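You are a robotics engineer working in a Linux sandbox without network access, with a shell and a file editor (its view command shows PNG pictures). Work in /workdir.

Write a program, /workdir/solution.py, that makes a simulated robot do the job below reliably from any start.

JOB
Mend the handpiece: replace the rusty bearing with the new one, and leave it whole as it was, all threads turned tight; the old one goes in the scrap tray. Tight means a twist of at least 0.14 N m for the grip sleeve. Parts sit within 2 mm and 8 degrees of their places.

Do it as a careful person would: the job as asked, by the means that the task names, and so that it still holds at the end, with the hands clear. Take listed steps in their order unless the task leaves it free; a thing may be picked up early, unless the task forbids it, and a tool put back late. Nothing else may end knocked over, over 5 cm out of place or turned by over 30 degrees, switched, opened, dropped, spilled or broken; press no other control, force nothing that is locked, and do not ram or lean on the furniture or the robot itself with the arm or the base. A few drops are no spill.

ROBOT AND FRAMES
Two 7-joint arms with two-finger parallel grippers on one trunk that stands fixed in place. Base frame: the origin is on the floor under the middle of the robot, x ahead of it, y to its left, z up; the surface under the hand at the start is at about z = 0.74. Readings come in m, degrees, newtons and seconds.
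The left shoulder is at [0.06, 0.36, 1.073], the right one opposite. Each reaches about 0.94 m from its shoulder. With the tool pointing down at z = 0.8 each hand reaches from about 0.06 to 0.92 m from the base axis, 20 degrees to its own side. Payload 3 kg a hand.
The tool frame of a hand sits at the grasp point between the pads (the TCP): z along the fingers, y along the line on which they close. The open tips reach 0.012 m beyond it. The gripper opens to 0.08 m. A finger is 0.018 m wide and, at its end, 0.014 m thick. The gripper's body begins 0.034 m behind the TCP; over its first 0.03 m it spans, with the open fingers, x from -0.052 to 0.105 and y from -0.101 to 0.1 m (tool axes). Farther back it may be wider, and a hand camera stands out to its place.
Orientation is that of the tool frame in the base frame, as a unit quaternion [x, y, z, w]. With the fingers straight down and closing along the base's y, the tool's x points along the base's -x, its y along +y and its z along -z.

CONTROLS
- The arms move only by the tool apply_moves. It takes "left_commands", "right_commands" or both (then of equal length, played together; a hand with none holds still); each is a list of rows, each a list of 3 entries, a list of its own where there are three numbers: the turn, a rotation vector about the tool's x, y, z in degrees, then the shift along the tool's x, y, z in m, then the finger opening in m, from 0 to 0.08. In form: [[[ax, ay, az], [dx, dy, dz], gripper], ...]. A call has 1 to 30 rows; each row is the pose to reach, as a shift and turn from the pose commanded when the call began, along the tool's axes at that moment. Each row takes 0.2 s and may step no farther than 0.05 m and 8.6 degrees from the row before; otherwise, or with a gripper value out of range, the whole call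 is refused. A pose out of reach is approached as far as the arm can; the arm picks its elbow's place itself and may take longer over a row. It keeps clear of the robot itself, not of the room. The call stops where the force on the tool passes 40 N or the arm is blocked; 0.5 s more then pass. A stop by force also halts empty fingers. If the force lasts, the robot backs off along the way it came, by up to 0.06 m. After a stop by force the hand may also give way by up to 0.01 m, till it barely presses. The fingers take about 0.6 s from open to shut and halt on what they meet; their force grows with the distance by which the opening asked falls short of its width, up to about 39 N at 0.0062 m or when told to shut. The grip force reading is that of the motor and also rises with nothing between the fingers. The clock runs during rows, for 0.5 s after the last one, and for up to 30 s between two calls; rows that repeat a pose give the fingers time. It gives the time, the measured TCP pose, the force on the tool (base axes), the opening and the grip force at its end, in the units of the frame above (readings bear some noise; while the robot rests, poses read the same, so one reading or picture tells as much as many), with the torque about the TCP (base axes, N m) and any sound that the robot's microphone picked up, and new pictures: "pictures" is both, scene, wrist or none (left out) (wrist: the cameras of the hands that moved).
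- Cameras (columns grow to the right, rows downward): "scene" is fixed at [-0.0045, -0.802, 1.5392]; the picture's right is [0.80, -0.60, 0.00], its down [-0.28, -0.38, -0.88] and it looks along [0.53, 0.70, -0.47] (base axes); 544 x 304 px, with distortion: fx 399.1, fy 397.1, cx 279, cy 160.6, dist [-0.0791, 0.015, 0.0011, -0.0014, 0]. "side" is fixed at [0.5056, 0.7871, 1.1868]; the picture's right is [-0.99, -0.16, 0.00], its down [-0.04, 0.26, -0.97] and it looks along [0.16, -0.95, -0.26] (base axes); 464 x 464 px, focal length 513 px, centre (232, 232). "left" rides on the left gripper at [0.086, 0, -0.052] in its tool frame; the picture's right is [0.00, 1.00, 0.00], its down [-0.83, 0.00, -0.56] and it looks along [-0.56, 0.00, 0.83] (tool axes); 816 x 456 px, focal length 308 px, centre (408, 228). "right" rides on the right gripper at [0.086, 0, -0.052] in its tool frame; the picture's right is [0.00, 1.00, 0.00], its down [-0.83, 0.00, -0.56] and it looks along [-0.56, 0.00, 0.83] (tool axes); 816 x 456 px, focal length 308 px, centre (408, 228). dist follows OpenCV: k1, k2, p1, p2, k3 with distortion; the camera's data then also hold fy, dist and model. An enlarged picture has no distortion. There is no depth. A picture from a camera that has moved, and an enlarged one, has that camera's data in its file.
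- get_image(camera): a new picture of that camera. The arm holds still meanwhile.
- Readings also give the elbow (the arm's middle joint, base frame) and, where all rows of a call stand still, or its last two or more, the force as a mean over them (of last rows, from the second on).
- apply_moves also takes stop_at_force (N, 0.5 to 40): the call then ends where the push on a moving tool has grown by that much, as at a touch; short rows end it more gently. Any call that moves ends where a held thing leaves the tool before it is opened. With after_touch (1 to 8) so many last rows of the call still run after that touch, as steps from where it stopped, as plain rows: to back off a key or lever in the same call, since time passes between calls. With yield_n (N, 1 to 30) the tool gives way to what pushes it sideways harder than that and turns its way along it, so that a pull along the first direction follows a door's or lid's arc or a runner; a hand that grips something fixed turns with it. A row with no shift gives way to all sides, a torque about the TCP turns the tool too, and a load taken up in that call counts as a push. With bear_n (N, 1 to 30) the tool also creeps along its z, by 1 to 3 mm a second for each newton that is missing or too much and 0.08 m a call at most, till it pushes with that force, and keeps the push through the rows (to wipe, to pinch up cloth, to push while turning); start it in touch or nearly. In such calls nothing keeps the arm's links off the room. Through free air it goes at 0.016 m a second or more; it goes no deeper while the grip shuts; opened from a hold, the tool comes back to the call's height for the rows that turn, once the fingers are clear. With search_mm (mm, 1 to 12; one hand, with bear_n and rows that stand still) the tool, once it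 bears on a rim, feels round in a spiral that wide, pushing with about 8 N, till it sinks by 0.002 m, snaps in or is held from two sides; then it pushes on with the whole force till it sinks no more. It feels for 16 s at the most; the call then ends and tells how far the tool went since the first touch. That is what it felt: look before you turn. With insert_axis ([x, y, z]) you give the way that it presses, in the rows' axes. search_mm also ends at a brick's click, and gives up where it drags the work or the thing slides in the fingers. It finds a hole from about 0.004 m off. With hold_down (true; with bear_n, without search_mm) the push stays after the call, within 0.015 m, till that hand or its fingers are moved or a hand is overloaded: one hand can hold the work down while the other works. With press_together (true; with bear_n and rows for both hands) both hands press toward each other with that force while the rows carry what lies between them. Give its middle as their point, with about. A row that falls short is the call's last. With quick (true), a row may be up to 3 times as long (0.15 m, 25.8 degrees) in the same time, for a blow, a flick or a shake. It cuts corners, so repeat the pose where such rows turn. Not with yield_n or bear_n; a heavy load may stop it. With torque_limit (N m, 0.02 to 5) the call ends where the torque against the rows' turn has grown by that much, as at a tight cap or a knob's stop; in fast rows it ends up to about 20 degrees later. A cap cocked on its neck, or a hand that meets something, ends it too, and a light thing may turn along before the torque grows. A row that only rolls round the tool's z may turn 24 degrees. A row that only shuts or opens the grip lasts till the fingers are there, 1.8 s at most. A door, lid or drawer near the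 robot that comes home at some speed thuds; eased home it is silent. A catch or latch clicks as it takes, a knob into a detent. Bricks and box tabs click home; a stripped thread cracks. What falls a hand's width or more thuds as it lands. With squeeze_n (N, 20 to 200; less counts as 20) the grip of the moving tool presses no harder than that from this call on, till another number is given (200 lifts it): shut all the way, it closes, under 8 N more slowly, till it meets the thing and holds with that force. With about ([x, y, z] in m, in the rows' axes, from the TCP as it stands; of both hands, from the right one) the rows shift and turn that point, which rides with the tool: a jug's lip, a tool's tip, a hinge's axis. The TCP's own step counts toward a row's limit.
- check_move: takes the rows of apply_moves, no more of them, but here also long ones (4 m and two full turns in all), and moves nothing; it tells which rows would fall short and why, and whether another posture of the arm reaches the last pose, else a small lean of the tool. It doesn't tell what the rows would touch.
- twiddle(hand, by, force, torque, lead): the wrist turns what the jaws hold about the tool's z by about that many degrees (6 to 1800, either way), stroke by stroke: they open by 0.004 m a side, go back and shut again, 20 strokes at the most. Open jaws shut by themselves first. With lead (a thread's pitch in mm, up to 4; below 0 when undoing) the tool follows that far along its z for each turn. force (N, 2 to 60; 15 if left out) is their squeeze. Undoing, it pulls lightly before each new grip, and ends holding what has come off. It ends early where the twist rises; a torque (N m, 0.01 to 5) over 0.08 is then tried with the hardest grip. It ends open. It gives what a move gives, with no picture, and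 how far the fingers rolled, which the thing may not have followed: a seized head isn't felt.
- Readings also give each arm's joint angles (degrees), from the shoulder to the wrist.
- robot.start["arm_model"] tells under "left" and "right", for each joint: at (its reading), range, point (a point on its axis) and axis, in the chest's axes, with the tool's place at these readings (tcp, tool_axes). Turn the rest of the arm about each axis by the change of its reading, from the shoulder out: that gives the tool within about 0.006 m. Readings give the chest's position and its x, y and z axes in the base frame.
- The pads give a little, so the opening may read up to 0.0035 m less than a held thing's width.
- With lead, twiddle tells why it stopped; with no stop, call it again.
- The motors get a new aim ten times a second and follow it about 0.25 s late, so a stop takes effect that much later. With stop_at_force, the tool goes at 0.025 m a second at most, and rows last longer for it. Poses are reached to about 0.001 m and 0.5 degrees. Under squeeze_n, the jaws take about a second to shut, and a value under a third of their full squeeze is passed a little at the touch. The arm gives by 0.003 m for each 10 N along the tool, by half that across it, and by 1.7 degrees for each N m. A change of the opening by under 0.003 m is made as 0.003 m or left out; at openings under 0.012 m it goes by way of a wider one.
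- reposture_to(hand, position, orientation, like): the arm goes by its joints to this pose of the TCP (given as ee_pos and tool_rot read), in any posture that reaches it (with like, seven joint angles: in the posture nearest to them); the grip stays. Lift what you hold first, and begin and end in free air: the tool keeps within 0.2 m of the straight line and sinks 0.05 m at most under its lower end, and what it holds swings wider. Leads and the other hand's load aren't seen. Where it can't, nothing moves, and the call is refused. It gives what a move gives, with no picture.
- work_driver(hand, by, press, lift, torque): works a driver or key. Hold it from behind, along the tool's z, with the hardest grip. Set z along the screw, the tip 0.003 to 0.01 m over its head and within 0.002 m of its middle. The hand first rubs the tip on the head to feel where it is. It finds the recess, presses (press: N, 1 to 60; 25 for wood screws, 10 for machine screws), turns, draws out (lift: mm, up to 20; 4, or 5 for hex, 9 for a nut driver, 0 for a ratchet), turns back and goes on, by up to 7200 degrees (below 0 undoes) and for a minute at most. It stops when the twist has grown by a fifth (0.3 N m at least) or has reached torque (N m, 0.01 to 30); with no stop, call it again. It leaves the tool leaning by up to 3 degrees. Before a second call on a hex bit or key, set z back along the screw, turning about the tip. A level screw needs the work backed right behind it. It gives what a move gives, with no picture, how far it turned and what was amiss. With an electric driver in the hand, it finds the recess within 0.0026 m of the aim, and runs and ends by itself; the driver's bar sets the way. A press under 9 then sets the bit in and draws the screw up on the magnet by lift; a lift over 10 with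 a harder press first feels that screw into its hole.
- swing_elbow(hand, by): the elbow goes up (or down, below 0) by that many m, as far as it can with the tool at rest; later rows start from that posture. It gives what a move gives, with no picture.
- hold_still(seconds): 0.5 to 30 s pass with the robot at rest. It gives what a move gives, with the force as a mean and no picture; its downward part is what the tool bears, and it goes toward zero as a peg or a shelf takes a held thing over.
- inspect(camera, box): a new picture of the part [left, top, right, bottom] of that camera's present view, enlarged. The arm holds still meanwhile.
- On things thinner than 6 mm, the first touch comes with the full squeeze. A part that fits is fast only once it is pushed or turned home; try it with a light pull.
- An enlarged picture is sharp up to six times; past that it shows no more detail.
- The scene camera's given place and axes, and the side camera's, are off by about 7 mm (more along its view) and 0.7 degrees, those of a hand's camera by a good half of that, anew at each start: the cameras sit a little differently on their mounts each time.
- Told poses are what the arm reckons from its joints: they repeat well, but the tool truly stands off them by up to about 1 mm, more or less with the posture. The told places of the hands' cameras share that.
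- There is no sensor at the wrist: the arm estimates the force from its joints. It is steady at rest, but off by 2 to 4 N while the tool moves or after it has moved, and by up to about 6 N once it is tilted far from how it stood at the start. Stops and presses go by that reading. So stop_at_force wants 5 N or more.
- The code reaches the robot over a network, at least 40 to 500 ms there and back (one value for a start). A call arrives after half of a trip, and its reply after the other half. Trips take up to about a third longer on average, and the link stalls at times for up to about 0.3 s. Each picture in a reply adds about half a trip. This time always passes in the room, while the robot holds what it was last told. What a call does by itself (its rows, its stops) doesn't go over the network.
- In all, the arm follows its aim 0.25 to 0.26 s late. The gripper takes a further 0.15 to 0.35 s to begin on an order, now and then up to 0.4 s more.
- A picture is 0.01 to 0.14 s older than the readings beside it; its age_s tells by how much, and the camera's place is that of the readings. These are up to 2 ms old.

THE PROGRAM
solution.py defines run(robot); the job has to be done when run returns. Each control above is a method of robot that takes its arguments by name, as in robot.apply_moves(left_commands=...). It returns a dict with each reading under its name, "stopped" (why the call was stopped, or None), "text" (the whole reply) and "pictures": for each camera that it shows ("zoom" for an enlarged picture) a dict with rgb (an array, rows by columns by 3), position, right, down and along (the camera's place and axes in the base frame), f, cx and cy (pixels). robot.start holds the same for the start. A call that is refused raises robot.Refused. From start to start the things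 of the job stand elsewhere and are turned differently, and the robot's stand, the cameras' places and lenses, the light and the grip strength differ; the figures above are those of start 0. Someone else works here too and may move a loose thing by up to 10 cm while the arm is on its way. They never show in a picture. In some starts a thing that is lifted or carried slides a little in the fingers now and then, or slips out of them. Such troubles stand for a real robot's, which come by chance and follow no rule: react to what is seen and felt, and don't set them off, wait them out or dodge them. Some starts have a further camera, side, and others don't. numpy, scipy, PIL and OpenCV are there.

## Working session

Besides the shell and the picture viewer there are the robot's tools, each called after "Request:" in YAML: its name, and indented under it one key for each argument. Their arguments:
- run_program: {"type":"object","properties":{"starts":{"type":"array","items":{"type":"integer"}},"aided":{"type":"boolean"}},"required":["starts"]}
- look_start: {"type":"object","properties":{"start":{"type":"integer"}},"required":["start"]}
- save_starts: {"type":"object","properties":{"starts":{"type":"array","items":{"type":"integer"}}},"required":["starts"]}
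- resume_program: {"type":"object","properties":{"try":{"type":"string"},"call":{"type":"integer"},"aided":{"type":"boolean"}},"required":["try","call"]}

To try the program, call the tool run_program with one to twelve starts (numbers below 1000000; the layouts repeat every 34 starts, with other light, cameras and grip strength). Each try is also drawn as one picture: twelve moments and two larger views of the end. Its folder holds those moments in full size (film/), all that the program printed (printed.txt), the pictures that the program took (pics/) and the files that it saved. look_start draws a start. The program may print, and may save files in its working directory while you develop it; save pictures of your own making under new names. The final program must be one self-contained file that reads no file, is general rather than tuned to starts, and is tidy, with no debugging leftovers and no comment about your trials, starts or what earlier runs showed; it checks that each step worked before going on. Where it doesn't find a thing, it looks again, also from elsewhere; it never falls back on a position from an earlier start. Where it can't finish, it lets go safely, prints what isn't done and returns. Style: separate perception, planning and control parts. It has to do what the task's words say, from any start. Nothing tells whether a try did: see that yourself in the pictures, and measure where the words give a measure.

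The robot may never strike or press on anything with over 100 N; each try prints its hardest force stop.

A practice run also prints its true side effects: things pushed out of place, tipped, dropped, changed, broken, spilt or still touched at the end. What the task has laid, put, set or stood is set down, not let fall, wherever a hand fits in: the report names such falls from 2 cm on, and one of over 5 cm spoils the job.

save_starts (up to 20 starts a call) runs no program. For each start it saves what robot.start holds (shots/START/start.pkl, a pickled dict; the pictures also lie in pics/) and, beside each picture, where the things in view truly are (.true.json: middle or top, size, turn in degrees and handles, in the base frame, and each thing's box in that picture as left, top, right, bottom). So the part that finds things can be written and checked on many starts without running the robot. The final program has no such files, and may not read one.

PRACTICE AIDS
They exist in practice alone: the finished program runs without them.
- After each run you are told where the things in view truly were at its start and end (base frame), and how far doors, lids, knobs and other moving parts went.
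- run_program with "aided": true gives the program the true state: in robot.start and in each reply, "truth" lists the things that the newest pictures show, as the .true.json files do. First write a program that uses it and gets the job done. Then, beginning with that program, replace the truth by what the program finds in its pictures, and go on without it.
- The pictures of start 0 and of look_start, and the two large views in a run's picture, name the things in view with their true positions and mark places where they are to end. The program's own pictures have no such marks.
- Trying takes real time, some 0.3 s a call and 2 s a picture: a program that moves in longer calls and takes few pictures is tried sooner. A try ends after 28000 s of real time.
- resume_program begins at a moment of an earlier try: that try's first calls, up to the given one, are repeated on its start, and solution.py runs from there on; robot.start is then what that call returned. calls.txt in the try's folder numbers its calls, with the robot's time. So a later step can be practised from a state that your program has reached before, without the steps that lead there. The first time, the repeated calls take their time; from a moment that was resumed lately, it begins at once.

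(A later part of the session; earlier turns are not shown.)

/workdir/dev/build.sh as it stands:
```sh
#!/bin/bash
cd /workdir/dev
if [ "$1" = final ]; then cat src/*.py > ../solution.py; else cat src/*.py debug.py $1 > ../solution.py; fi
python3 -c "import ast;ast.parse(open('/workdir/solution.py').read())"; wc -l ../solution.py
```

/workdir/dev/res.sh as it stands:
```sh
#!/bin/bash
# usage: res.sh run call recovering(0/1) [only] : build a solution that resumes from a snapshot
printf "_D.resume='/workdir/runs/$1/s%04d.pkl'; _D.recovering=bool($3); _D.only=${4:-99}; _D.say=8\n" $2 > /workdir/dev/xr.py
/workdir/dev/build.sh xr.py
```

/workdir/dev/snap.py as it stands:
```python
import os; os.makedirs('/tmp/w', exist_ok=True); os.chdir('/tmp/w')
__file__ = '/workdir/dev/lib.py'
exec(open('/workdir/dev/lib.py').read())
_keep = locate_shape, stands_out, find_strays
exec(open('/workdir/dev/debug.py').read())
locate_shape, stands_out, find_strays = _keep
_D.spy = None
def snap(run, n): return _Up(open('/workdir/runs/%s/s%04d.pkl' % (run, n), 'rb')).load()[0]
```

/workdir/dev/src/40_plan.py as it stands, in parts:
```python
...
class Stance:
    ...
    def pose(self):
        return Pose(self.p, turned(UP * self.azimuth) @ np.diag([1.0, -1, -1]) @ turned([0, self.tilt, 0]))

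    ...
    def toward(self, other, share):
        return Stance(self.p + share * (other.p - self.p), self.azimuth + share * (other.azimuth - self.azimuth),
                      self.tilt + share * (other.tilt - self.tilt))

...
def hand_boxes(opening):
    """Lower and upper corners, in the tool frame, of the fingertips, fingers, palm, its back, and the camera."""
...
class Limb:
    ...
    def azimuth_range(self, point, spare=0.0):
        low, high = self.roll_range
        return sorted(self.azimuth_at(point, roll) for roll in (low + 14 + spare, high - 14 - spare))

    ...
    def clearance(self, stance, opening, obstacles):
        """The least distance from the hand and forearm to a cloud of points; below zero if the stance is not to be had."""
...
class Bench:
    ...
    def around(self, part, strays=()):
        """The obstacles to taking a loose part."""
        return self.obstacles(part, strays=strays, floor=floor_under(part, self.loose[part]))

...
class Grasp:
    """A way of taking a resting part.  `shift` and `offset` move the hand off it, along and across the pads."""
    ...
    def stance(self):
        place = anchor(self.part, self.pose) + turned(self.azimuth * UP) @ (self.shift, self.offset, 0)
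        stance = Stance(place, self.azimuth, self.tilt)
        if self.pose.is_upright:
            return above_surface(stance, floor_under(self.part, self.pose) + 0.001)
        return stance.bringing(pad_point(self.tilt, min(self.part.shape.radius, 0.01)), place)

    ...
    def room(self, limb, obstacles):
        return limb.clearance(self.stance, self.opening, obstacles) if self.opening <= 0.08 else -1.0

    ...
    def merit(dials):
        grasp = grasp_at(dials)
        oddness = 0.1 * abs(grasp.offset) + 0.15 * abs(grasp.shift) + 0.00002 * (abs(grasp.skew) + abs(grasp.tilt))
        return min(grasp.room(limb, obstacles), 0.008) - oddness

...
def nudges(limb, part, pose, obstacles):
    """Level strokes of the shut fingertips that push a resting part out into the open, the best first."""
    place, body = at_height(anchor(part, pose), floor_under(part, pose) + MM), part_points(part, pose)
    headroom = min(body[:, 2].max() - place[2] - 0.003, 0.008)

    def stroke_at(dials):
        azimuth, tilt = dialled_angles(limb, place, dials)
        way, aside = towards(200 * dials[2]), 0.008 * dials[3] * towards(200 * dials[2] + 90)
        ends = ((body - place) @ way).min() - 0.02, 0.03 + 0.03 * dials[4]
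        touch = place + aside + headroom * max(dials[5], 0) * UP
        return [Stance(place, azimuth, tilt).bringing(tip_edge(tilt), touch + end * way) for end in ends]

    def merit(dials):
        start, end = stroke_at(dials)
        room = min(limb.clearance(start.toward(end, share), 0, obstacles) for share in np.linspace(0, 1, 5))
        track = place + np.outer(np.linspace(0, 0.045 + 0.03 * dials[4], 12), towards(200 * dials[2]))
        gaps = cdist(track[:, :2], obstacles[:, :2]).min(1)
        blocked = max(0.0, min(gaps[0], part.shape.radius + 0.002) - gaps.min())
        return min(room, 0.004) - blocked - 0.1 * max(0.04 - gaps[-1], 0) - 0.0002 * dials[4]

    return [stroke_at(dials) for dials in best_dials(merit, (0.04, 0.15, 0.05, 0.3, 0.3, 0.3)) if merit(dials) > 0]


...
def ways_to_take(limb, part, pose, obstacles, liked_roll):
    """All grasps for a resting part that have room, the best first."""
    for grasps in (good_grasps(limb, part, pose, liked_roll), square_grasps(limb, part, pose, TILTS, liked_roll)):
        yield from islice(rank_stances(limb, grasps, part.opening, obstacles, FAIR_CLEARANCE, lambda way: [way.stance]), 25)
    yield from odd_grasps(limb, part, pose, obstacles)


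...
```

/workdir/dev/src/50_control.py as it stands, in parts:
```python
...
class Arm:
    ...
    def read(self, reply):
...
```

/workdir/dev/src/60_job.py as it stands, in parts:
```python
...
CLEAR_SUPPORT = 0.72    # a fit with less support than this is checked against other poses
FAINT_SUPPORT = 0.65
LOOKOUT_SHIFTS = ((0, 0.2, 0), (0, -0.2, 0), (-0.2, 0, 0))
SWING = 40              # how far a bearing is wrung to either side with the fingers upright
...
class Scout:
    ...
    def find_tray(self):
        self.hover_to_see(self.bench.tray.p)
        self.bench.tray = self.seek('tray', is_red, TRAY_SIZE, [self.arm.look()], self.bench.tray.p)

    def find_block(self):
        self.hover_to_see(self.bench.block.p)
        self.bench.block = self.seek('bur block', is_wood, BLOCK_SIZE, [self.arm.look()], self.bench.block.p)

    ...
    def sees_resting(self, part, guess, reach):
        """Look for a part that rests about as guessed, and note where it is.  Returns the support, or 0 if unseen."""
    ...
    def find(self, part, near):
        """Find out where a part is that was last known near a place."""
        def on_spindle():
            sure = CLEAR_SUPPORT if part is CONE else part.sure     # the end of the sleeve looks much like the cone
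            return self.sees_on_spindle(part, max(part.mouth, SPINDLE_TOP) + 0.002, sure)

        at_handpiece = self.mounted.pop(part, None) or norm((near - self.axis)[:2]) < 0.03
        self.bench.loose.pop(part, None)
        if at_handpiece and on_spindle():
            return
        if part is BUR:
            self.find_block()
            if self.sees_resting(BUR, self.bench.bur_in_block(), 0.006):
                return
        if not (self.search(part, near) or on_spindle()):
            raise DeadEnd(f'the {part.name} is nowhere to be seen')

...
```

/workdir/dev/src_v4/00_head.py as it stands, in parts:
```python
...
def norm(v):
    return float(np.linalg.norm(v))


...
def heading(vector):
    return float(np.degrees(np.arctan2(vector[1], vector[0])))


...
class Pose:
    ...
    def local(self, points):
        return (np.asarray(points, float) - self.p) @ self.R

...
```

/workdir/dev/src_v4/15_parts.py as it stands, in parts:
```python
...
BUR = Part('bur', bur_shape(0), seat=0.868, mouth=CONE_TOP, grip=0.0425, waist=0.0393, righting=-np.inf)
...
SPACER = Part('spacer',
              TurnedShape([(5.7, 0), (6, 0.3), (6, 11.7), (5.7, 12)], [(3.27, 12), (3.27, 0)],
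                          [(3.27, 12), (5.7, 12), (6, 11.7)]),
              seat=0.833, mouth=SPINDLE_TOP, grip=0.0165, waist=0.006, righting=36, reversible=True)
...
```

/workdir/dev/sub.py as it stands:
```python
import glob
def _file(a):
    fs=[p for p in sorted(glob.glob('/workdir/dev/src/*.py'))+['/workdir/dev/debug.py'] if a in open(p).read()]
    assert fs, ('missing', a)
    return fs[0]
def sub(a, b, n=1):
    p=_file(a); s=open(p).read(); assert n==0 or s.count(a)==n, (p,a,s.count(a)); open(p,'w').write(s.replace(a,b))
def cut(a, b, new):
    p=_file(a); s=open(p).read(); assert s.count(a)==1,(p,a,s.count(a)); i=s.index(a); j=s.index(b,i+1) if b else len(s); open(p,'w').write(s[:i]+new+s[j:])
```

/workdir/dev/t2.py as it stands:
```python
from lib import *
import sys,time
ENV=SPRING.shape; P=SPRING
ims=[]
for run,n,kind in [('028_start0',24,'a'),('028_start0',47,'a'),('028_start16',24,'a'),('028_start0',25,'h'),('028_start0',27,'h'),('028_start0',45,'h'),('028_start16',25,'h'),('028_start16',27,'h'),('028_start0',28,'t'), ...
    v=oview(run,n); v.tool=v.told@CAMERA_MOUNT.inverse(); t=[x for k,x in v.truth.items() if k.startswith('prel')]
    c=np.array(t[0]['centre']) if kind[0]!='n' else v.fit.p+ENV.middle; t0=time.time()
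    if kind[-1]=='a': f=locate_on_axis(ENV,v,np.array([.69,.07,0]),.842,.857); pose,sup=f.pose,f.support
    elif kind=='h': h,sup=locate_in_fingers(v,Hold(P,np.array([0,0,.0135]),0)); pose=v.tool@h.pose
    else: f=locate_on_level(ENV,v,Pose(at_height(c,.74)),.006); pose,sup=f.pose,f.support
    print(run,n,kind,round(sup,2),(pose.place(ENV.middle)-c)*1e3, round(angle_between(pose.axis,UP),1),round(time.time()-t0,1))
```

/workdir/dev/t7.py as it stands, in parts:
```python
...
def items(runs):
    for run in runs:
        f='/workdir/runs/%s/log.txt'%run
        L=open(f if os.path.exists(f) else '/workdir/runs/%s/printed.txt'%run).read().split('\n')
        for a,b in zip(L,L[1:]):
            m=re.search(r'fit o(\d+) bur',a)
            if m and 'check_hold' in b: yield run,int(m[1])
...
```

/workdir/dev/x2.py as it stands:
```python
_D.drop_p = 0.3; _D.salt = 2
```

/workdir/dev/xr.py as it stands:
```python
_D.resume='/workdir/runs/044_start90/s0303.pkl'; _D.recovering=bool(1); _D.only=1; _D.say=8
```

```bash
cd /workdir && dev/res.sh 044_start89 622 1 1
```

```text
2546 ../solution.py
```

Request:
resume_program:
  try: "044_start89"
  call: 622
  aided: true

```text
start 89: the program ran to its end; ended at 1513 s after 104 calls; force stops 0; side effects: none; picture: runs/050_start89/film.png
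truly, at the start (base frame, m): bearing middle [0.666, 0.227, 0.743], turned 50.0 degrees; grip sleeve middle [0.79, 0.17, 0.842], turned -90.0 degrees; nose cone middle [0.79, 0.17, 0.877], turned -90.0 degrees; grinding bur middle [0.79, 0.17, 0.892], turned -90.0 degrees; scrap tray top [0.764, -0.057, 0.744], turned -152.0 degrees; scrap tray middle [0.764, -0.057, 0.751], turned -152.0 degrees
truly, at the end (base frame, m): bearing middle [0.79, 0.17, 0.829], turned -5.0 degrees; grip sleeve middle [0.79, 0.17, 0.842], turned -84.0 degrees; nose cone middle [0.79, 0.17, 0.877], turned 54.0 degrees; rusty bearing middle [0.76, -0.045, 0.747], turned -134.0 degrees; scrap tray top [0.764, -0.057, 0.744], turned -152.0 degrees
```

```bash
cd /workdir && dev/res.sh 044_start90 303 1 1
```

```text
2546 ../solution.py
```

Request:
resume_program:
  try: "044_start90"
  call: 303
  aided: true

```text
start 90: the program ran to its end; ended at 2770 s after 975 calls; force stops 0; side effects: none; picture: runs/051_start90/film.png
truly, at the start (base frame, m): bearing middle [0.833, 0.068, 0.743], turned -171.0 degrees; grip sleeve middle [0.79, 0.17, 0.842], turned -90.0 degrees; nose cone middle [0.79, 0.17, 0.877], turned -90.0 degrees; grinding bur middle [0.79, 0.17, 0.892], turned -90.0 degrees; scrap tray top [0.753, -0.056, 0.744], turned -88.0 degrees; scrap tray middle [0.753, -0.056, 0.751], turned -88.0 degrees
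truly, at the end (base frame, m): bearing middle [0.79, 0.17, 0.83], turned 42.0 degrees; preload spring middle [0.58, 0.243, 0.745], turned -89.0 degrees; red bearing middle [0.61, 0.092, 0.743], turned -100.0 degrees; grip sleeve middle [0.669, 0.288, 0.767], turned -79.0 degrees; nose cone middle [0.655, 0.183, 0.753], turned -97.0 degrees; grinding bur middle [0.871, 0.371, 0.769], turned 152.0 degrees; rusty bearing middle [0.751, -0.053, 0.747], turned 151.0 degrees; scrap tray top [0.745, -0.061, 0.744], turned -81.0 degrees
truly, parts that move: top case trolley drawer slides from 0 (shut) to 355 (open) mm: 0 at the start, 0 to 0 on the way, 0 at the end
c340 pick_up : the new bearing cannot be got at
c551 pick_up : the new bearing cannot be got at
c718 pick_up : the new bearing cannot be got at
c932 pick_up : the new bearing cannot be got at
c1142 pick_up : the new bearing cannot be got at
```

```bash
cd /workdir; cut -c8-150 runs/049_start82/log.txt | grep -v "fit o\|stands_out" | head -30; echo; cut -c8-150 runs/051_start90/log.txt | grep -v "fit o\|stands_out\|identify new bearing 0.0\|look_around\|> release\|> find\|> search\|strays" | head -60
```

```text
c308 > fit spacer
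c308  > pick_up spacer
c308 > move_aside grip sleeve
c308  > pick_up grip sleeve
c309     choose_grasp grip sleeve az 107 tilt 0 p [0.7077 0.2677 0.7755] skew 0 shift 0 off 0 hold -0 left room 15.9
c318     grip  left p [0.7086 0.2675 0.7751] lag -0.3 w 0.0254 q7 -57 tilt 0
c321     check_hold  foot [-0.   0.  34.7] tilt 0.1 w 0.0254
c321  > set_down 
c323     spot_on_table  az 173 tilt 0 p [0.676  0.335  0.7747]
c326     check_hold  foot [-0.   0.  34.7] tilt 0.1 w 0.0254
c332     feel_down  False to 0.7733 p [0.6763 0.3347 0.7751] lag 2.4 w 0.0254
c338 > release 
c341 END

c303 > recover new bearing
c314      identify new bearing 0.538294762034551 at [ 0.8007 -0.0458  0.74  ]
c320      identify new bearing 0.7264087176695138 at [ 0.8    -0.0173  0.74  ]
c320 > fit new bearing
c320  > pick_up new bearing
c320     choose_grasp new bearing None
c320   > nudge new bearing
c337      feel_down  True to 0.7619 p [ 0.8043 -0.0492  0.7608] lag 0.1 w 0.0000
c340   TROUBLE in pick_up : the new bearing cannot be got at
c340 > recover new bearing
c481      identify new bearing 0.43078990005488105 at [ 0.7986 -0.009   0.74  ]
c528 > fit new bearing
c528  > pick_up new bearing
c528     choose_grasp new bearing None
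c528   > nudge new bearing
c548      feel_down  True to 0.7639 p [ 0.8065 -0.0407  0.7633] lag -1.4 w 0.0000
c551   TROUBLE in pick_up : the new bearing cannot be got at
c551 > recover new bearing
c561      identify new bearing 0.5427768211482467 at [ 0.7937 -0.0136  0.74  ]
c698      identify new bearing 0.756888699799834 at [ 0.7983 -0.0073  0.74  ]
c698 > fit new bearing
c698  > pick_up new bearing
c698     choose_grasp new bearing None
c698   > nudge new bearing
c715      feel_down  True to 0.7631 p [ 0.8066 -0.0357  0.7621] lag 0.3 w 0.0000
c718   TROUBLE in pick_up : the new bearing cannot be got at
c718 > recover new bearing
c862      identify new bearing 0.5743644578990321 at [ 0.7991 -0.0099  0.74  ]
c910 > fit new bearing
c910  > pick_up new bearing
c910     choose_grasp new bearing None
c910   > nudge new bearing
c929      feel_down  True to 0.7637 p [ 0.806  -0.0339  0.7627] lag 0.0 w 0.0000
c932   TROUBLE in pick_up : the new bearing cannot be got at
c932 > recover new bearing
c942      identify new bearing 0.42702846647153214 at [ 0.7959 -0.0029  0.74  ]
c1078      identify new bearing 0.5056570457792993 at [ 0.7981 -0.0089  0.74  ]
c1119 > fit new bearing
c1119  > pick_up new bearing
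c1119     choose_grasp new bearing None
c1119   > nudge new bearing
c1139      feel_down  True to 0.7613 p [ 0.8052 -0.0339  0.76  ] lag -0.3 w 0.0000
c1142   TROUBLE in pick_up : the new bearing cannot be got at
c1142 > recover new bearing
c1152      identify new bearing 0.7175213230045984 at [0.7919 0.0028 0.74  ]
c1152 > fit new bearing
c1152  > pick_up new bearing
c1153     choose_grasp new bearing az 92 tilt -16 p [0.7858 0.0104 0.7541] skew 56 shift 6 off 0 hold 74 left room 5.6
c1163     grip  left p [0.7866 0.0113 0.7546] lag 0.4 w 0.0065 q7 -87 tilt -16
c1164     check_hold  foot [-9.1  0.   8.4] tilt 74.2 w 0.0065
c1164  > set_down 
c1166      check: left hand would fall short: row 11, 12 (row 11: joint 3, 7 at its end (1 is at the shoulder); short by 0.037 m and 22.0 degre
c1167     spot_on_table  az 151 tilt -16 p [0.5274 0.1566 0.7541]
c1169     check_hold  foot [-9.1  0.   8.4] tilt 74.2 w 0.0065
c1175     feel_down  False to 0.7526 p [0.5275 0.1567 0.7544] lag 2.4 w 0.0065
c1186  > pick_up new bearing
c1187     choose_grasp new bearing az 61 tilt 48 p [0.5338 0.1498 0.7548] skew 0 shift 0 off 0 hold -43 left room 24.5
c1198     grip  left p [0.5343 0.1499 0.7549] lag 0.1 w 0.0150 q7 -76 tilt 48
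c1201     check_hold  foot [-0.6  0.4  8.6] tilt -41.7 w 0.0150
c1201  > set_down 
```

```bash
cd /workdir && cut -c8-150 runs/048_start80/log.txt | head -14; cat /tmp/t2.py | head -30; ls runs/048_start80/ | head -20
```

```text
c321 > recover spacer
c321  > release 
c322  > find spacer
c322   > search spacer
c327        fit o001 spacer sup 0.47 seen 1.00 at [ 0.6827 -0.0116  0.7461] lean 90.9 err [-20.5 -19.4  -6. ] tilt 0
c327        fit o002 spacer sup 0.33 seen 1.00 at [ 0.6845 -0.0084  0.74  ] lean 0.0 err [-21.5 -21.4  -6. ] tilt 0
c327        fit o003 spacer sup 0.49 seen 1.00 at [ 0.6811 -0.0122  0.7502] lean 90.9 err [-21.9 -20.   -1.9] tilt 0
c327        fit o004 spacer sup 0.35 seen 1.00 at [ 0.6875 -0.0021  0.7501] lean 90.4 err [-21.4 -20.3  -1.9] tilt 0
c327        stands_out 0.71
c330        fit o005 spacer sup 0.34 seen 1.00 at [ 0.6765 -0.0107  0.7502] lean 90.9 err [-26.5 -18.5  -1.9] tilt 0
c331        fit o006 spacer sup 0.46 seen 1.00 at [ 0.6793 -0.0087  0.75  ] lean 90.1 err [-20.9 -23.4  -2. ] tilt 0
c331        fit o007 spacer sup 0.32 seen 1.00 at [ 0.6853 -0.0087  0.744 ] lean 0.0 err [-20.7 -21.7  -2. ] tilt 0
c331        stands_out 0.64
c331      identify spacer 0.4625300852145894 at [ 0.6796 -0.0098  0.74  ]
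exec(open('/workdir/dev/snap.py').read())
import time
for run,n,part,p in (('038_start73',424,SPACER,None),('044_start80',321,SPACER,(.706,.013,.746)),('044_start82',328,SPACER,None),('044_start86',393,SPACER,(.718,.124,.778)),('044_start87',341,SPACER,None),('044_start90',303,NEW_BEARING,None)):
    job=snap(run,n); b=job.bench
    if p: b.loose[part]=Pose(np.array(p))
    pose=b.loose[part]; ob=b.around(part); print(run,pose.p,pose.axis)
    for arm in job.arms:
        limb=arm.limb; limb.missed=[]; g=next(ways_to_take(limb,part,pose,ob,0),None)
        print('  ',arm.side,g and 'az %.0f tilt %.0f skew %.0f shift %.0f off %.0f room %.1f'%(g.azimuth,g.tilt,g.skew,g.shift*1e3,g.offset*1e3,g.room(limb,ob)*1e3), 'nudges',len(nudges(limb,part,pose,ob)))
calls.txt
film
film.png
log.txt
o001.jpg
o001.pkl
o002.jpg
o002.pkl
o003.jpg
o003.pkl
o004.jpg
o004.pkl
o005.jpg
o005.pkl
o006.jpg
o006.pkl
o007.jpg
o007.pkl
o008.jpg
o008.pkl
```

```bash
cd /workdir && grep "identify spacer 0\.[4-9]\|err \[ *-\?[01]\.[0-9]* *-\?[01]\." runs/048_start80/log.txt | cut -c8-150 | head -8; cat > /tmp/t4.py <<'E'
exec(open('/workdir/dev/snap.py').read())
import time
job=snap('044_start80',321); b=job.bench; part=SPACER
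print(b.plate.p,heading(b.plate.R[:,0]),b.tray.p, {p.name:q.p for p,q in b.loose.items()})
for p in ((.706,.013,.746),(.707,.012,.746)):
  b.loose[part]=Pose(np.array(p)); pose=b.loose[part]; ob=b.around(part)
  for arm in job.arms:
    limb=arm.limb; limb.missed=[]; t=time.time(); gs=list(islice(ways_to_take(limb,part,pose,ob,0),3))
    for g in gs: print('  ',arm.side,g and 'az %.0f tilt %.0f skew %.0f shift %.0f off %.0f room %.1f'%(g.azimuth,g.tilt,g.skew,g.shift*1e3,g.offset*1e3,g.room(limb,ob)*1e3))
    print(arm.side,'nudges',len(nudges(limb,part,pose,ob)),time.time()-t)
E
python3 /tmp/t4.py
```

```text
c331      identify spacer 0.4625300852145894 at [ 0.6796 -0.0098  0.74  ]
c351      identify spacer 0.4689195673417565 at [ 0.6809 -0.0097  0.744 ]
c360        fit o017 spacer sup 0.53 seen 1.00 at [0.7011 0.0098 0.7521] lean 91.1 err [-0.2  0.5  0. ] tilt 0
c360        fit o018 spacer sup 0.81 seen 1.00 at [0.706  0.0139 0.746 ] lean 0.0 err [-0.   0.9 -0. ] tilt 0
c363        fit o019 spacer sup 0.79 seen 1.00 at [0.7067 0.0139 0.746 ] lean 0.0 err [ 0.7  0.9 -0. ] tilt 0
c363      identify spacer 0.7874177559202755 at [0.7059 0.0059 0.746 ]
c369        fit o020 spacer sup 0.53 seen 1.00 at [0.7032 0.0169 0.7459] lean 89.2 err [ 1.7 -0.1 -6. ] tilt 0
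c369        fit o021 spacer sup 0.80 seen 1.00 at [0.7076 0.0128 0.74  ] lean 0.0 err [ 1.6 -0.2 -6. ] tilt 0
[0.7399 0.0206 0.74  ] 89.99999999999999 [ 0.6308 -0.0204  0.74  ] {'bur': array([0.8191, 0.2213, 0.745 ]), 'nose cone': array([0.5589, 0.1126, 0.74  ]), 'grip sleeve': array([0.6643, 0.2176, 0.74  ]), 'front bearing': array([0.4984, 0.0227, 0.74  ]), 'spring': array([0.5586, 0.2182, 0.7398]), 'spacer': array([ 0.6796, -0.0098,  0.75  ]), 'rusty bearing': array([ 0.6299, -0.0166,  0.744 ])}
left nudges 0 9.029513120651245
right nudges 1 9.330730199813843
left nudges 0 9.987926959991455
right nudges 0 9.771270751953125
```

```bash
cd /workdir && cat > /tmp/t5.py <<'E'
exec(open('/workdir/dev/snap.py').read())
job=snap('044_start80',321); b=job.bench; part=SPACER
b.loose[part]=Pose(np.array((.7065,.0135,.746))); pose=b.loose[part]; ob=b.around(part)
for arm in job.arms:
    limb=arm.limb; limb.missed=[]; lo,hi=limb.azimuth_range(pose.p); print(arm.side,lo,hi)
    res=[]
    for az in np.arange(lo,hi,5):
        for t in range(-28,48,5):
            for sh in (-.006,0,.006):
                for off in (-.03,-.015,0,.015,.03):
                    g=Grasp(part,pose,az,t,sh,off,.007); res.append((g.room(limb,ob),az,t,sh,off,g))
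    res.sort(key=lambda r:-r[0])
    for r in res[:4]:
        g=r[-1]; boxes=hand_boxes(g.opening); beyond=abs(g.stance.pose.local(ob)[:,None]-boxes.mean(1))-(boxes[:,1]-boxes[:,0])/2
        d=np.linalg.norm(np.maximum(beyond,0),axis=2)+np.minimum(beyond.max(2),0); 
        print('  %.1f'%(r[0]*1e3),r[1:5],[(j,ob[d[:,j].argmin()].round(3).tolist(),round(d[:,j].min()*1e3,1)) for j in range(5) if d[:,j].min()<0.003])
E
python3 /tmp/t5.py
```

```text
left -43.19654037719067 256.8034596228093
  -0.1 (np.float64(191.80345962280933), -23, 0.006, -0.03) [(0, [0.715, -0.004, 0.759], np.float64(-0.1)), (1, [0.693, -0.007, 0.762], np.float64(2.2)), (3, [0.73, 0.03, 0.826], np.float64(1.0)), (4, [0.579, -0.012, 0.762], np.float64(1.3))]
  -0.1 (np.float64(186.80345962280933), -23, 0.006, -0.03) [(0, [0.693, -0.007, 0.762], np.float64(-0.1)), (1, [0.693, -0.007, 0.762], np.float64(2.8)), (3, [0.73, 0.03, 0.826], np.float64(-0.0))]
  -0.3 (np.float64(186.80345962280933), -23, 0.006, 0.03) [(0, [0.693, -0.007, 0.762], np.float64(-0.1)), (1, [0.693, -0.007, 0.762], np.float64(2.8)), (3, [0.73, 0.011, 0.826], np.float64(-0.3)), (4, [0.579, -0.012, 0.762], np.float64(0.1))]
  -0.3 (np.float64(186.80345962280933), -18, 0.006, 0.03) [(0, [0.693, -0.007, 0.762], np.float64(0.1)), (3, [0.73, 0.011, 0.826], np.float64(-0.3))]
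right 105.00950746110473 405.0095074611047
  0.5 (np.float64(190.00950746110473), -23, 0.006, -0.03) [(0, [0.715, -0.004, 0.759], np.float64(0.5)), (1, [0.693, -0.007, 0.762], np.float64(2.4)), (3, [0.73, 0.03, 0.826], np.float64(0.6)), (4, [0.583, -0.005, 0.762], np.float64(1.8))]
  -0.4 (np.float64(185.00950746110473), -18, 0.006, 0.03) [(0, [0.693, -0.007, 0.762], np.float64(-0.4)), (3, [0.73, 0.011, 0.826], np.float64(0.5))]
  -0.5 (np.float64(365.0095074611047), 42, -0.006, -0.03) [(0, [0.693, -0.007, 0.762], np.float64(-0.5)), (1, [0.69, -0.014, 0.762], np.float64(0.0))]
  -0.6 (np.float64(370.0095074611047), 27, -0.006, -0.03) [(0, [0.715, -0.004, 0.759], np.float64(-0.1)), (1, [0.693, -0.007, 0.762], np.float64(1.7)), (4, [0.734, 0.015, 0.834], np.float64(-0.6))]
```

```bash
cd /workdir && python3 - <<'E'
exec(open('/workdir/dev/sub.py').read())
sub("0.3, 0.3, 0.3)) if merit(dials) > 0]", "0.3, 0.3, 0.3)) if merit(dials) > -0.002]")
sub("FAINT_SUPPORT = 0.65\n", "FAINT_SUPPORT = 0.68\n")
E
dev/build.sh; cat > /tmp/t6.py <<'E'
exec(open('/workdir/dev/snap.py').read())
job=snap('044_start80',321); b=job.bench; part=SPACER
b.loose[part]=Pose(np.array((.7065,.0135,.746))); pose=b.loose[part]; ob=b.around(part)
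for k in range(2):
  for arm in job.arms:
    limb=arm.limb; limb.missed=[]
    for s,e in nudges(limb,part,pose,ob)[:3]:
        print(arm.side,'az %.0f tilt %.0f'%(s.azimuth,s.tilt),s.p,e.p,'room %.1f'%(1e3*min(limb.clearance(s.toward(e,x),0,ob) for x in np.linspace(0,1,9))))
E
python3 /tmp/t6.py; cat dev/lib.py | head
```

```text
2545 ../solution.py
right az 388 tilt 47 [ 0.7061 -0.0145  0.7698] [0.6775 0.0582 0.7698] room -0.9
right az 193 tilt -27 [ 0.7109 -0.012   0.7698] [0.695  0.0563 0.7698] room -0.6
left az 171 tilt -25 [0.7023 0.0393 0.7695] [ 0.6998 -0.0441  0.7695] room -1.5
right az 164 tilt -28 [ 0.7018 -0.0134  0.7698] [0.6985 0.068  0.7698] room -0.6
right az 365 tilt 47 [ 0.705  -0.0136  0.7698] [0.6776 0.0628 0.7698] room -1.2
import glob, json, pickle, os
_d = os.path.dirname(os.path.abspath(__file__))
exec(compile(''.join(open(f).read() for f in sorted(glob.glob(_d + '/src/*.py'))), 'sol', 'exec'))
np.set_printoptions(precision=3, suppress=True, linewidth=170)
def load(name):
    j = json.load(open(name + '.json')); j['rgb'] = cv2.imread(name + '.png')[:, :, ::-1]; return j
def tru(j, name):
    for t in j.get('truth') or []:
        if t['name'].startswith(name) and 'centre' in t: return t
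def overlay(view, items, label='', gamma=0.7, up=1):
```

```bash
cd /workdir && dev/res.sh 044_start80 321 1 1
```

```text
2546 ../solution.py
```

Request:
resume_program:
  try: "044_start80"
  call: 321
  aided: true

```text
start 80: the program ran to its end; ended at 1166 s after 234 calls; force stops 0; side effects: hp worn was dropped, not set down; picture: runs/052_start80/film.png
truly, at the start (base frame, m): bearing middle [0.658, 0.113, 0.743], turned -169.0 degrees; grip sleeve middle [0.74, 0.02, 0.842], turned -90.0 degrees; nose cone middle [0.74, 0.02, 0.877], turned -90.0 degrees; grinding bur middle [0.74, 0.02, 0.892], turned -90.0 degrees; scrap tray top [0.63, -0.021, 0.744], turned 154.0 degrees
truly, at the end (base frame, m): bearing middle [0.74, 0.02, 0.83], turned -115.0 degrees; brass spacer middle [0.709, 0.025, 0.752], turned -148.0 degrees; preload spring middle [0.559, 0.217, 0.745], turned -86.0 degrees; red bearing middle [0.499, 0.022, 0.743], turned -109.0 degrees; grip sleeve middle [0.665, 0.217, 0.767], turned -86.0 degrees; nose cone middle [0.559, 0.112, 0.753], turned -96.0 degrees; grinding bur middle [0.821, 0.221, 0.769], turned -65.0 degrees; rusty bearing middle [0.624, 0.015, 0.747], turned -65.0 degrees; scrap tray top [0.625, 0.011, 0.744], turned 156.0 degrees
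c363 pick_up : the spacer cannot be got at
c387 pick_up : the spacer cannot be got at
c419 pick_up : the spacer cannot be got at
c448 pick_up : the spacer cannot be got at
c465 pick_up : the spacer cannot be got at
c495 pick_up : the spacer cannot be got at
c534 pick_up : the spacer cannot be got at
c552 pick_up : the spacer cannot be got at
Gave up: the spacer cannot be got at.
Not done: fit the spacer; fit the spring; fit the front bearing; fit the grip sleeve; fit the nose cone; fit the bur; see that the rusty bearing is in the scrap tray.
```

```bash
cd /workdir && cut -c8-150 runs/052_start80/log.txt | grep -v "fit o\|stands_out\|identify spacer 0.0\|look_around\|> release\|> find\|> search\|strays\|> recover\|> fit\|> pick_up" | head -50
```

```text
c331      identify spacer 0.46143813940297984 at [ 0.6796 -0.0098  0.74  ]
c351      identify spacer 0.4435217702358505 at [ 0.6809 -0.0097  0.744 ]
c363      identify spacer 0.7936872185983771 at [0.7059 0.0059 0.746 ]
c363     choose_grasp spacer None
c363   > nudge spacer
c363   > nudge spacer
c363   TROUBLE in pick_up : the spacer cannot be got at
c372      identify spacer 0.7886011116327107 at [0.7064 0.0141 0.74  ]
c372     choose_grasp spacer None
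c372   > nudge spacer
c372   > nudge spacer
c385      feel_down  False to 0.7698 p [ 0.7115 -0.014   0.785 ] lag 2.4 w 0.0000
c387   TROUBLE in pick_up : the spacer cannot be got at
c397      identify spacer 0.8079585720195364 at [0.7066 0.0139 0.74  ]
c397     choose_grasp spacer None
c397   > nudge spacer
c416      feel_down  True to 0.7692 p [ 0.6991 -0.0127  0.7692] lag -0.5 w 0.0000
c419   TROUBLE in pick_up : the spacer cannot be got at
c431      identify spacer 0.5162564824272254 at [0.6495 0.0346 0.74  ]
c437      identify spacer 0.7649757943131 at [0.7062 0.0145 0.74  ]
c437     choose_grasp spacer None
c437   > nudge spacer
c446      feel_down  False to 0.7698 p [0.7072 0.0464 0.7873] lag 2.4 w 0.0000
c448   TROUBLE in pick_up : the spacer cannot be got at
c459      identify spacer 0.5309871453139025 at [0.6516 0.0335 0.74  ]
c465      identify spacer 0.773349746405156 at [0.708  0.0203 0.74  ]
c465     choose_grasp spacer None
c465   > nudge spacer
c465   > nudge spacer
c465   TROUBLE in pick_up : the spacer cannot be got at
c476      identify spacer 0.5161803321126729 at [0.6512 0.0336 0.74  ]
c482      identify spacer 0.7854138306334371 at [0.708  0.0206 0.74  ]
c482     choose_grasp spacer None
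c482   > nudge spacer
c482   > nudge spacer
c493      feel_down  False to 0.7698 p [ 0.7047 -0.0075  0.7881] lag 3.4 w 0.0000
c495   TROUBLE in pick_up : the spacer cannot be got at
c506      identify spacer 0.4710542495718972 at [0.6496 0.036  0.74  ]
c512      identify spacer 0.7360389307836686 at [0.7081 0.0203 0.74  ]
c512     choose_grasp spacer None
c512   > nudge spacer
c531      feel_down  True to 0.7698 p [ 0.7012 -0.0061  0.77  ] lag -0.7 w 0.0000
c534   TROUBLE in pick_up : the spacer cannot be got at
c546      identify spacer 0.43842468175744553 at [0.6497 0.0371 0.74  ]
c552      identify spacer 0.7824142597878374 at [0.7079 0.0209 0.74  ]
c552     choose_grasp spacer None
c552   > nudge spacer
c552   > nudge spacer
c552   TROUBLE in pick_up : the spacer cannot be got at
c555 END
```

```bash
cd /workdir && python3 - <<'E'
exec(open('/workdir/dev/sub.py').read())
sub("""        if part is BUR:
            self.find_block()
            if self.sees_resting(BUR""", """        if norm((near - self.bench.tray.p)[:2]) < 0.12:
            self.find_tray()
        if part is BUR:
            self.find_block()
            if self.sees_resting(BUR""")
E
dev/res.sh 044_start80 321 1 1
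```

```text
2548 ../solution.py
```

Request:
resume_program:
  try: "044_start80"
  call: 321
  aided: true

```text
start 80: the program ran to its end; ended at 1137 s after 218 calls; force stops 0; side effects: hp worn was dropped, not set down; picture: runs/053_start80/film.png
truly, at the start (base frame, m): bearing middle [0.658, 0.113, 0.743], turned -169.0 degrees; grip sleeve middle [0.74, 0.02, 0.842], turned -90.0 degrees; nose cone middle [0.74, 0.02, 0.877], turned -90.0 degrees; grinding bur middle [0.74, 0.02, 0.892], turned -90.0 degrees; scrap tray top [0.63, -0.021, 0.744], turned 154.0 degrees
truly, at the end (base frame, m): bearing middle [0.74, 0.02, 0.83], turned -115.0 degrees; brass spacer middle [0.708, 0.022, 0.752], turned -142.0 degrees; preload spring middle [0.559, 0.217, 0.745], turned -86.0 degrees; red bearing middle [0.499, 0.022, 0.743], turned -109.0 degrees; grip sleeve middle [0.665, 0.217, 0.767], turned -86.0 degrees; nose cone middle [0.559, 0.112, 0.753], turned -96.0 degrees; grinding bur middle [0.821, 0.221, 0.769], turned -65.0 degrees; rusty bearing middle [0.626, 0.012, 0.747], turned -65.0 degrees; scrap tray top [0.626, 0.009, 0.744], turned 155.0 degrees
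c381 pick_up : the spacer cannot be got at
c393 pick_up : the spacer cannot be got at
c427 pick_up : the spacer cannot be got at
c451 pick_up : the spacer cannot be got at
c474 pick_up : the spacer cannot be got at
c486 pick_up : the spacer cannot be got at
c511 pick_up : the spacer cannot be got at
c536 pick_up : the spacer cannot be got at
Gave up: the spacer cannot be got at.
Not done: fit the spacer; fit the spring; fit the front bearing; fit the grip sleeve; fit the nose cone; fit the bur; see that the rusty bearing is in the scrap tray.
```

```bash
cd /workdir && echo "_D.drop_p = 0.25; _D.salt = 3" > dev/x2.py && dev/build.sh x2.py
```

```text
2548 ../solution.py
```

Request:
run_program:
  starts: [103,104,105,106,107,108,109,110,111,112,113,114]
  aided: true

```text
start 103: the program ran to its end; ended at 1620 s after 863 calls; force stops 0; side effects: none; picture: runs/054_start103/film.png
truly, at the start (base frame, m): bearing middle [0.572, -0.107, 0.743], turned 26.0 degrees; grip sleeve middle [0.66, -0.07, 0.842], turned 90.0 degrees; nose cone middle [0.66, -0.07, 0.877], turned 90.0 degrees; grinding bur middle [0.66, -0.07, 0.892], turned 90.0 degrees; scrap tray top [0.667, 0.11, 0.744], turned -142.0 degrees; scrap tray middle [0.667, 0.11, 0.751], turned -142.0 degrees; bur block middle [0.58, -0.27, 0.75], turned 90.0 degrees
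truly, at the end (base frame, m): bearing middle [0.66, -0.07, 0.829], turned 58.0 degrees; grip sleeve middle [0.66, -0.07, 0.842], turned -88.0 degrees; nose cone middle [0.66, -0.07, 0.877], turned -140.0 degrees; grinding bur middle [0.63, -0.271, 0.742], turned 88.0 degrees; rusty bearing middle [0.666, 0.109, 0.747], turned 160.0 degrees; scrap tray top [0.667, 0.11, 0.744], turned -142.0 degrees
Gave up: the bur is nowhere to be seen.
Not done: fit the bur; see that the rusty bearing is in the scrap tray.

start 104: the program ran to its end; ended at 1805 s after 1112 calls; force stops 1, the hardest at 40 N; side effects: none; picture: runs/054_start104/film.png
truly, at the start (base frame, m): bearing middle [0.689, -0.001, 0.743], turned -58.0 degrees; grip sleeve middle [0.74, 0.12, 0.842], turned -90.0 degrees; nose cone middle [0.74, 0.12, 0.877], turned -90.0 degrees; grinding bur middle [0.74, 0.12, 0.892], turned -90.0 degrees; scrap tray top [0.784, -0.047, 0.744], turned 6.0 degrees
truly, at the end (base frame, m): bearing middle [0.74, 0.12, 0.829], turned 2.0 degrees; grip sleeve middle [0.74, 0.12, 0.842], turned -86.0 degrees; nose cone middle [0.74, 0.12, 0.877], turned -94.0 degrees; grinding bur middle [0.74, 0.12, 0.892], turned -49.0 degrees; rusty bearing middle [0.787, -0.06, 0.747], turned 53.0 degrees; scrap tray top [0.784, -0.047, 0.744], turned 6.0 degrees
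truly, parts that move: top case trolley drawer slides from 0 (shut) to 355 (open) mm: 0 at the start, 0 to 0 on the way, 0 at the end

start 105: the program ran to its end; ended at 1562 s after 768 calls; force stops 0; side effects: none; picture: runs/054_start105/film.png
truly, at the start (base frame, m): bearing middle [0.596, 0.231, 0.743], turned -161.0 degrees; grip sleeve middle [0.74, 0.17, 0.842], turned -90.0 degrees; nose cone middle [0.74, 0.17, 0.877], turned -90.0 degrees; grinding bur middle [0.74, 0.17, 0.892], turned -90.0 degrees; scrap tray top [0.75, -0.08, 0.744], turned -90.0 degrees; scrap tray middle [0.75, -0.08, 0.751], turned -90.0 degrees
truly, at the end (base frame, m): bearing middle [0.74, 0.17, 0.829], turned 175.0 degrees; grip sleeve middle [0.74, 0.17, 0.842], turned -36.0 degrees; nose cone middle [0.74, 0.17, 0.877], turned -89.0 degrees; grinding bur middle [0.74, 0.17, 0.892], turned -90.0 degrees; rusty bearing middle [0.736, -0.08, 0.747], turned 146.0 degrees; scrap tray top [0.75, -0.08, 0.744], turned -90.0 degrees

start 106: the program ran to its end; ended at 1709 s after 881 calls; force stops 0; side effects: none; picture: runs/054_start106/film.png
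truly, at the start (base frame, m): bearing middle [0.803, -0.056, 0.743], turned -110.0 degrees; grip sleeve middle [0.79, 0.07, 0.842], turned -90.0 degrees; nose cone middle [0.79, 0.07, 0.877], turned -90.0 degrees; grinding bur middle [0.79, 0.07, 0.892], turned -90.0 degrees; scrap tray top [0.783, -0.15, 0.744], turned -164.0 degrees
truly, at the end (base frame, m): bearing middle [0.79, 0.07, 0.83], turned 150.0 degrees; brass spacer middle [0.79, 0.07, 0.839], turned 48.0 degrees; preload spring middle [0.625, 0.183, 0.746], turned -17.0 degrees; red bearing middle [0.583, 0.025, 0.743], turned -106.0 degrees; grip sleeve middle [0.658, 0.205, 0.767], turned -87.0 degrees; nose cone middle [0.628, 0.115, 0.753], turned -97.0 degrees; grinding bur middle [0.869, 0.27, 0.769], turned -150.0 degrees; rusty bearing middle [0.785, -0.15, 0.747], turned -171.0 degrees; scrap tray top [0.783, -0.15, 0.744], turned -164.0 degrees
Gave up: the right hand cannot get over [0.601 0.16  0.965].
Not done: fit the spring; fit the front bearing; fit the grip sleeve; fit the nose cone; fit the bur; see that the rusty bearing is in the scrap tray.

start 107: the program ran to its end; ended at 1126 s after 604 calls; force stops 0; side effects: none; picture: runs/054_start107/film.png
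truly, at the start (base frame, m): bearing middle [0.785, 0.2, 0.743], turned -59.0 degrees; grip sleeve middle [0.79, 0.12, 0.842], turned -90.0 degrees; nose cone middle [0.79, 0.12, 0.877], turned -90.0 degrees; grinding bur middle [0.79, 0.12, 0.892], turned -90.0 degrees; scrap tray top [0.826, -0.022, 0.744], turned -111.0 degrees
truly, at the end (base frame, m): bearing middle [0.79, 0.12, 0.829], turned 120.0 degrees; grip sleeve middle [0.79, 0.12, 0.842], turned -87.0 degrees; nose cone middle [0.79, 0.12, 0.877], turned -90.0 degrees; grinding bur middle [0.79, 0.12, 0.892], turned -94.0 degrees; rusty bearing middle [0.821, -0.022, 0.747], turned 71.0 degrees; scrap tray top [0.827, -0.022, 0.744], turned -111.0 degrees

start 108: the program ran to its end; ended at 1037 s after 578 calls; force stops 0; side effects: none; picture: runs/054_start108/film.png
truly, at the start (base frame, m): bearing middle [0.67, -0.036, 0.743], turned 83.0 degrees; grip sleeve middle [0.69, 0.07, 0.842], turned -90.0 degrees; nose cone middle [0.69, 0.07, 0.877], turned -90.0 degrees; grinding bur middle [0.69, 0.07, 0.892], turned -90.0 degrees; scrap tray top [0.7, -0.18, 0.744], turned -90.0 degrees; scrap tray middle [0.7, -0.18, 0.751], turned -90.0 degrees
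truly, at the end (base frame, m): bearing middle [0.69, 0.07, 0.829], turned 108.0 degrees; grip sleeve middle [0.69, 0.07, 0.842], turned -94.0 degrees; nose cone middle [0.69, 0.07, 0.877], turned -93.0 degrees; grinding bur middle [0.69, 0.07, 0.892], turned -97.0 degrees; rusty bearing middle [0.704, -0.18, 0.752], turned 94.0 degrees; scrap tray top [0.7, -0.18, 0.744], turned -90.0 degrees

start 109: the program ran to its end; ended at 1087 s after 568 calls; force stops 0; side effects: hp worn was dropped, not set down; picture: runs/054_start109/film.png
truly, at the start (base frame, m): bearing middle [0.781, 0.009, 0.743], turned 73.0 degrees; grip sleeve middle [0.69, 0.17, 0.842], turned -90.0 degrees; nose cone middle [0.69, 0.17, 0.877], turned -90.0 degrees; grinding bur middle [0.69, 0.17, 0.892], turned -90.0 degrees; scrap tray top [0.653, -0.048, 0.744], turned 164.0 degrees; scrap tray middle [0.653, -0.048, 0.751], turned 164.0 degrees
truly, at the end (base frame, m): bearing middle [0.69, 0.17, 0.829], turned 95.0 degrees; grip sleeve middle [0.69, 0.17, 0.842], turned -85.0 degrees; nose cone middle [0.69, 0.17, 0.877], turned -89.0 degrees; grinding bur middle [0.69, 0.17, 0.892], turned -96.0 degrees; rusty bearing middle [0.652, -0.052, 0.747], turned -61.0 degrees; scrap tray top [0.653, -0.048, 0.744], turned 164.0 degrees

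start 110: the program ran to its end; ended at 1563 s after 870 calls; force stops 0; side effects: hp worn was dropped, not set down; picture: runs/054_start110/film.png
truly, at the start (base frame, m): bearing middle [0.88, 0.08, 0.743], turned -103.0 degrees; grip sleeve middle [0.79, 0.17, 0.842], turned -90.0 degrees; nose cone middle [0.79, 0.17, 0.877], turned -90.0 degrees; grinding bur middle [0.79, 0.17, 0.892], turned -90.0 degrees; scrap tray top [0.651, 0.085, 0.744], turned -74.0 degrees
truly, at the end (base frame, m): bearing middle [0.79, 0.17, 0.829], turned 87.0 degrees; grip sleeve middle [0.79, 0.17, 0.842], turned -75.0 degrees; nose cone middle [0.79, 0.17, 0.877], turned -89.0 degrees; grinding bur middle [0.79, 0.17, 0.892], turned -66.0 degrees; rusty bearing middle [0.653, 0.084, 0.747], turned -51.0 degrees; scrap tray top [0.651, 0.085, 0.744], turned -74.0 degrees
truly, parts that move: top case trolley drawer slides from 0 (shut) to 355 (open) mm: 0 at the start, 0 to 0 on the way, 0 at the end

start 111: the program ran to its end; ended at 605 s after 306 calls; force stops 0; side effects: hp nose on the floor; picture: runs/054_start111/film.png
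truly, at the start (base frame, m): bearing middle [0.629, 0.035, 0.743], turned -139.0 degrees; grip sleeve middle [0.74, 0.07, 0.842], turned -90.0 degrees; nose cone middle [0.74, 0.07, 0.877], turned -90.0 degrees; grinding bur middle [0.74, 0.07, 0.892], turned -90.0 degrees; scrap tray top [0.666, -0.078, 0.744], turned 125.0 degrees; bur block middle [0.82, 0.27, 0.75], turned -90.0 degrees
truly, at the end (base frame, m): bearing middle [0.629, 0.035, 0.743], turned -139.0 degrees; red bearing middle [0.74, 0.07, 0.858], turned -90.0 degrees; grip sleeve middle [0.74, 0.07, 0.842], turned -90.0 degrees; nose cone middle [-0.072, 0.408, 0.013], turned -74.0 degrees; grinding bur middle [0.841, 0.359, 0.742], turned 146.0 degrees; scrap tray top [0.666, -0.078, 0.744], turned 125.0 degrees
Gave up: the nose cone is nowhere to be seen.
Not done: take the nose cone off; take the grip sleeve off; take the front bearing off; take the spring off; take the spacer off; put the rusty bearing in the scrap tray; fit the new bearing; fit the spacer; fit the spring; fit the front bearing; fit the grip sleeve; fit the nose cone; fit the bur; see that the rusty bearing is in the scrap tray.

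start 112: the program ran to its end; ended at 1471 s after 819 calls; force stops 0; side effects: hp worn was dropped, not set down; picture: runs/054_start112/film.png
truly, at the start (base frame, m): bearing middle [0.743, -0.027, 0.743], turned -113.0 degrees; grip sleeve middle [0.74, 0.07, 0.842], turned -90.0 degrees; nose cone middle [0.74, 0.07, 0.877], turned -90.0 degrees; grinding bur middle [0.74, 0.07, 0.892], turned -90.0 degrees; scrap tray top [0.747, -0.114, 0.744], turned -26.0 degrees
truly, at the end (base frame, m): bearing middle [0.74, 0.07, 0.829], turned 179.0 degrees; grip sleeve middle [0.74, 0.07, 0.842], turned 133.0 degrees; nose cone middle [0.74, 0.07, 0.877], turned -88.0 degrees; grinding bur middle [0.74, 0.07, 0.892], turned -64.0 degrees; rusty bearing middle [0.729, -0.114, 0.747], turned 174.0 degrees; scrap tray top [0.747, -0.114, 0.744], turned -26.0 degrees

start 113: the program ran to its end; ended at 1795 s after 1023 calls; force stops 0; side effects: hp block was pushed out of place; picture: runs/054_start113/film.png
truly, at the start (base frame, m): bearing middle [0.651, -0.051, 0.743], turned 38.0 degrees; grip sleeve middle [0.74, 0.07, 0.842], turned -90.0 degrees; nose cone middle [0.74, 0.07, 0.877], turned -90.0 degrees; grinding bur middle [0.74, 0.07, 0.892], turned -90.0 degrees; scrap tray top [0.718, -0.133, 0.744], turned -83.0 degrees
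truly, at the end (base frame, m): bearing middle [0.74, 0.07, 0.829], turned 179.0 degrees; grip sleeve middle [0.74, 0.07, 0.842], turned 62.0 degrees; nose cone middle [0.74, 0.07, 0.877], turned 46.0 degrees; grinding bur middle [0.74, 0.07, 0.892], turned 15.0 degrees; rusty bearing middle [0.713, -0.132, 0.747], turned 119.0 degrees; scrap tray top [0.718, -0.133, 0.744], turned -83.0 degrees
truly, parts that move: top case trolley drawer slides from 0 (shut) to 355 (open) mm: 0 at the start, 0 to 0 on the way, 0 at the end

start 114: the program ran to its end; ended at 2700 s after 1660 calls; force stops 2, the hardest at 45 N; side effects: hp block was pushed out of place; hp scrap was pushed out of place; picture: runs/054_start114/film.png
truly, at the start (base frame, m): bearing middle [0.658, 0.113, 0.743], turned -169.0 degrees; grip sleeve middle [0.74, 0.02, 0.842], turned -90.0 degrees; nose cone middle [0.74, 0.02, 0.877], turned -90.0 degrees; grinding bur middle [0.74, 0.02, 0.892], turned -90.0 degrees; scrap tray top [0.63, -0.021, 0.744], turned 154.0 degrees; bur block middle [0.82, 0.22, 0.75], turned -90.0 degrees; scrap tray middle [0.63, -0.021, 0.751], turned 154.0 degrees
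truly, at the end (base frame, m): bearing middle [0.74, 0.02, 0.829], turned -26.0 degrees; grip sleeve middle [0.74, 0.02, 0.842], turned 40.0 degrees; nose cone middle [0.74, 0.02, 0.877], turned -76.0 degrees; grinding bur middle [0.74, 0.02, 0.892], turned -77.0 degrees; rusty bearing middle [0.518, 0.042, 0.747], turned 19.0 degrees; scrap tray top [0.519, 0.038, 0.744], turned 151.0 degrees
truly, parts that move: top case trolley drawer slides from 0 (shut) to 355 (open) mm: 0 at the start, 0 to 0 on the way, 0 at the end
```

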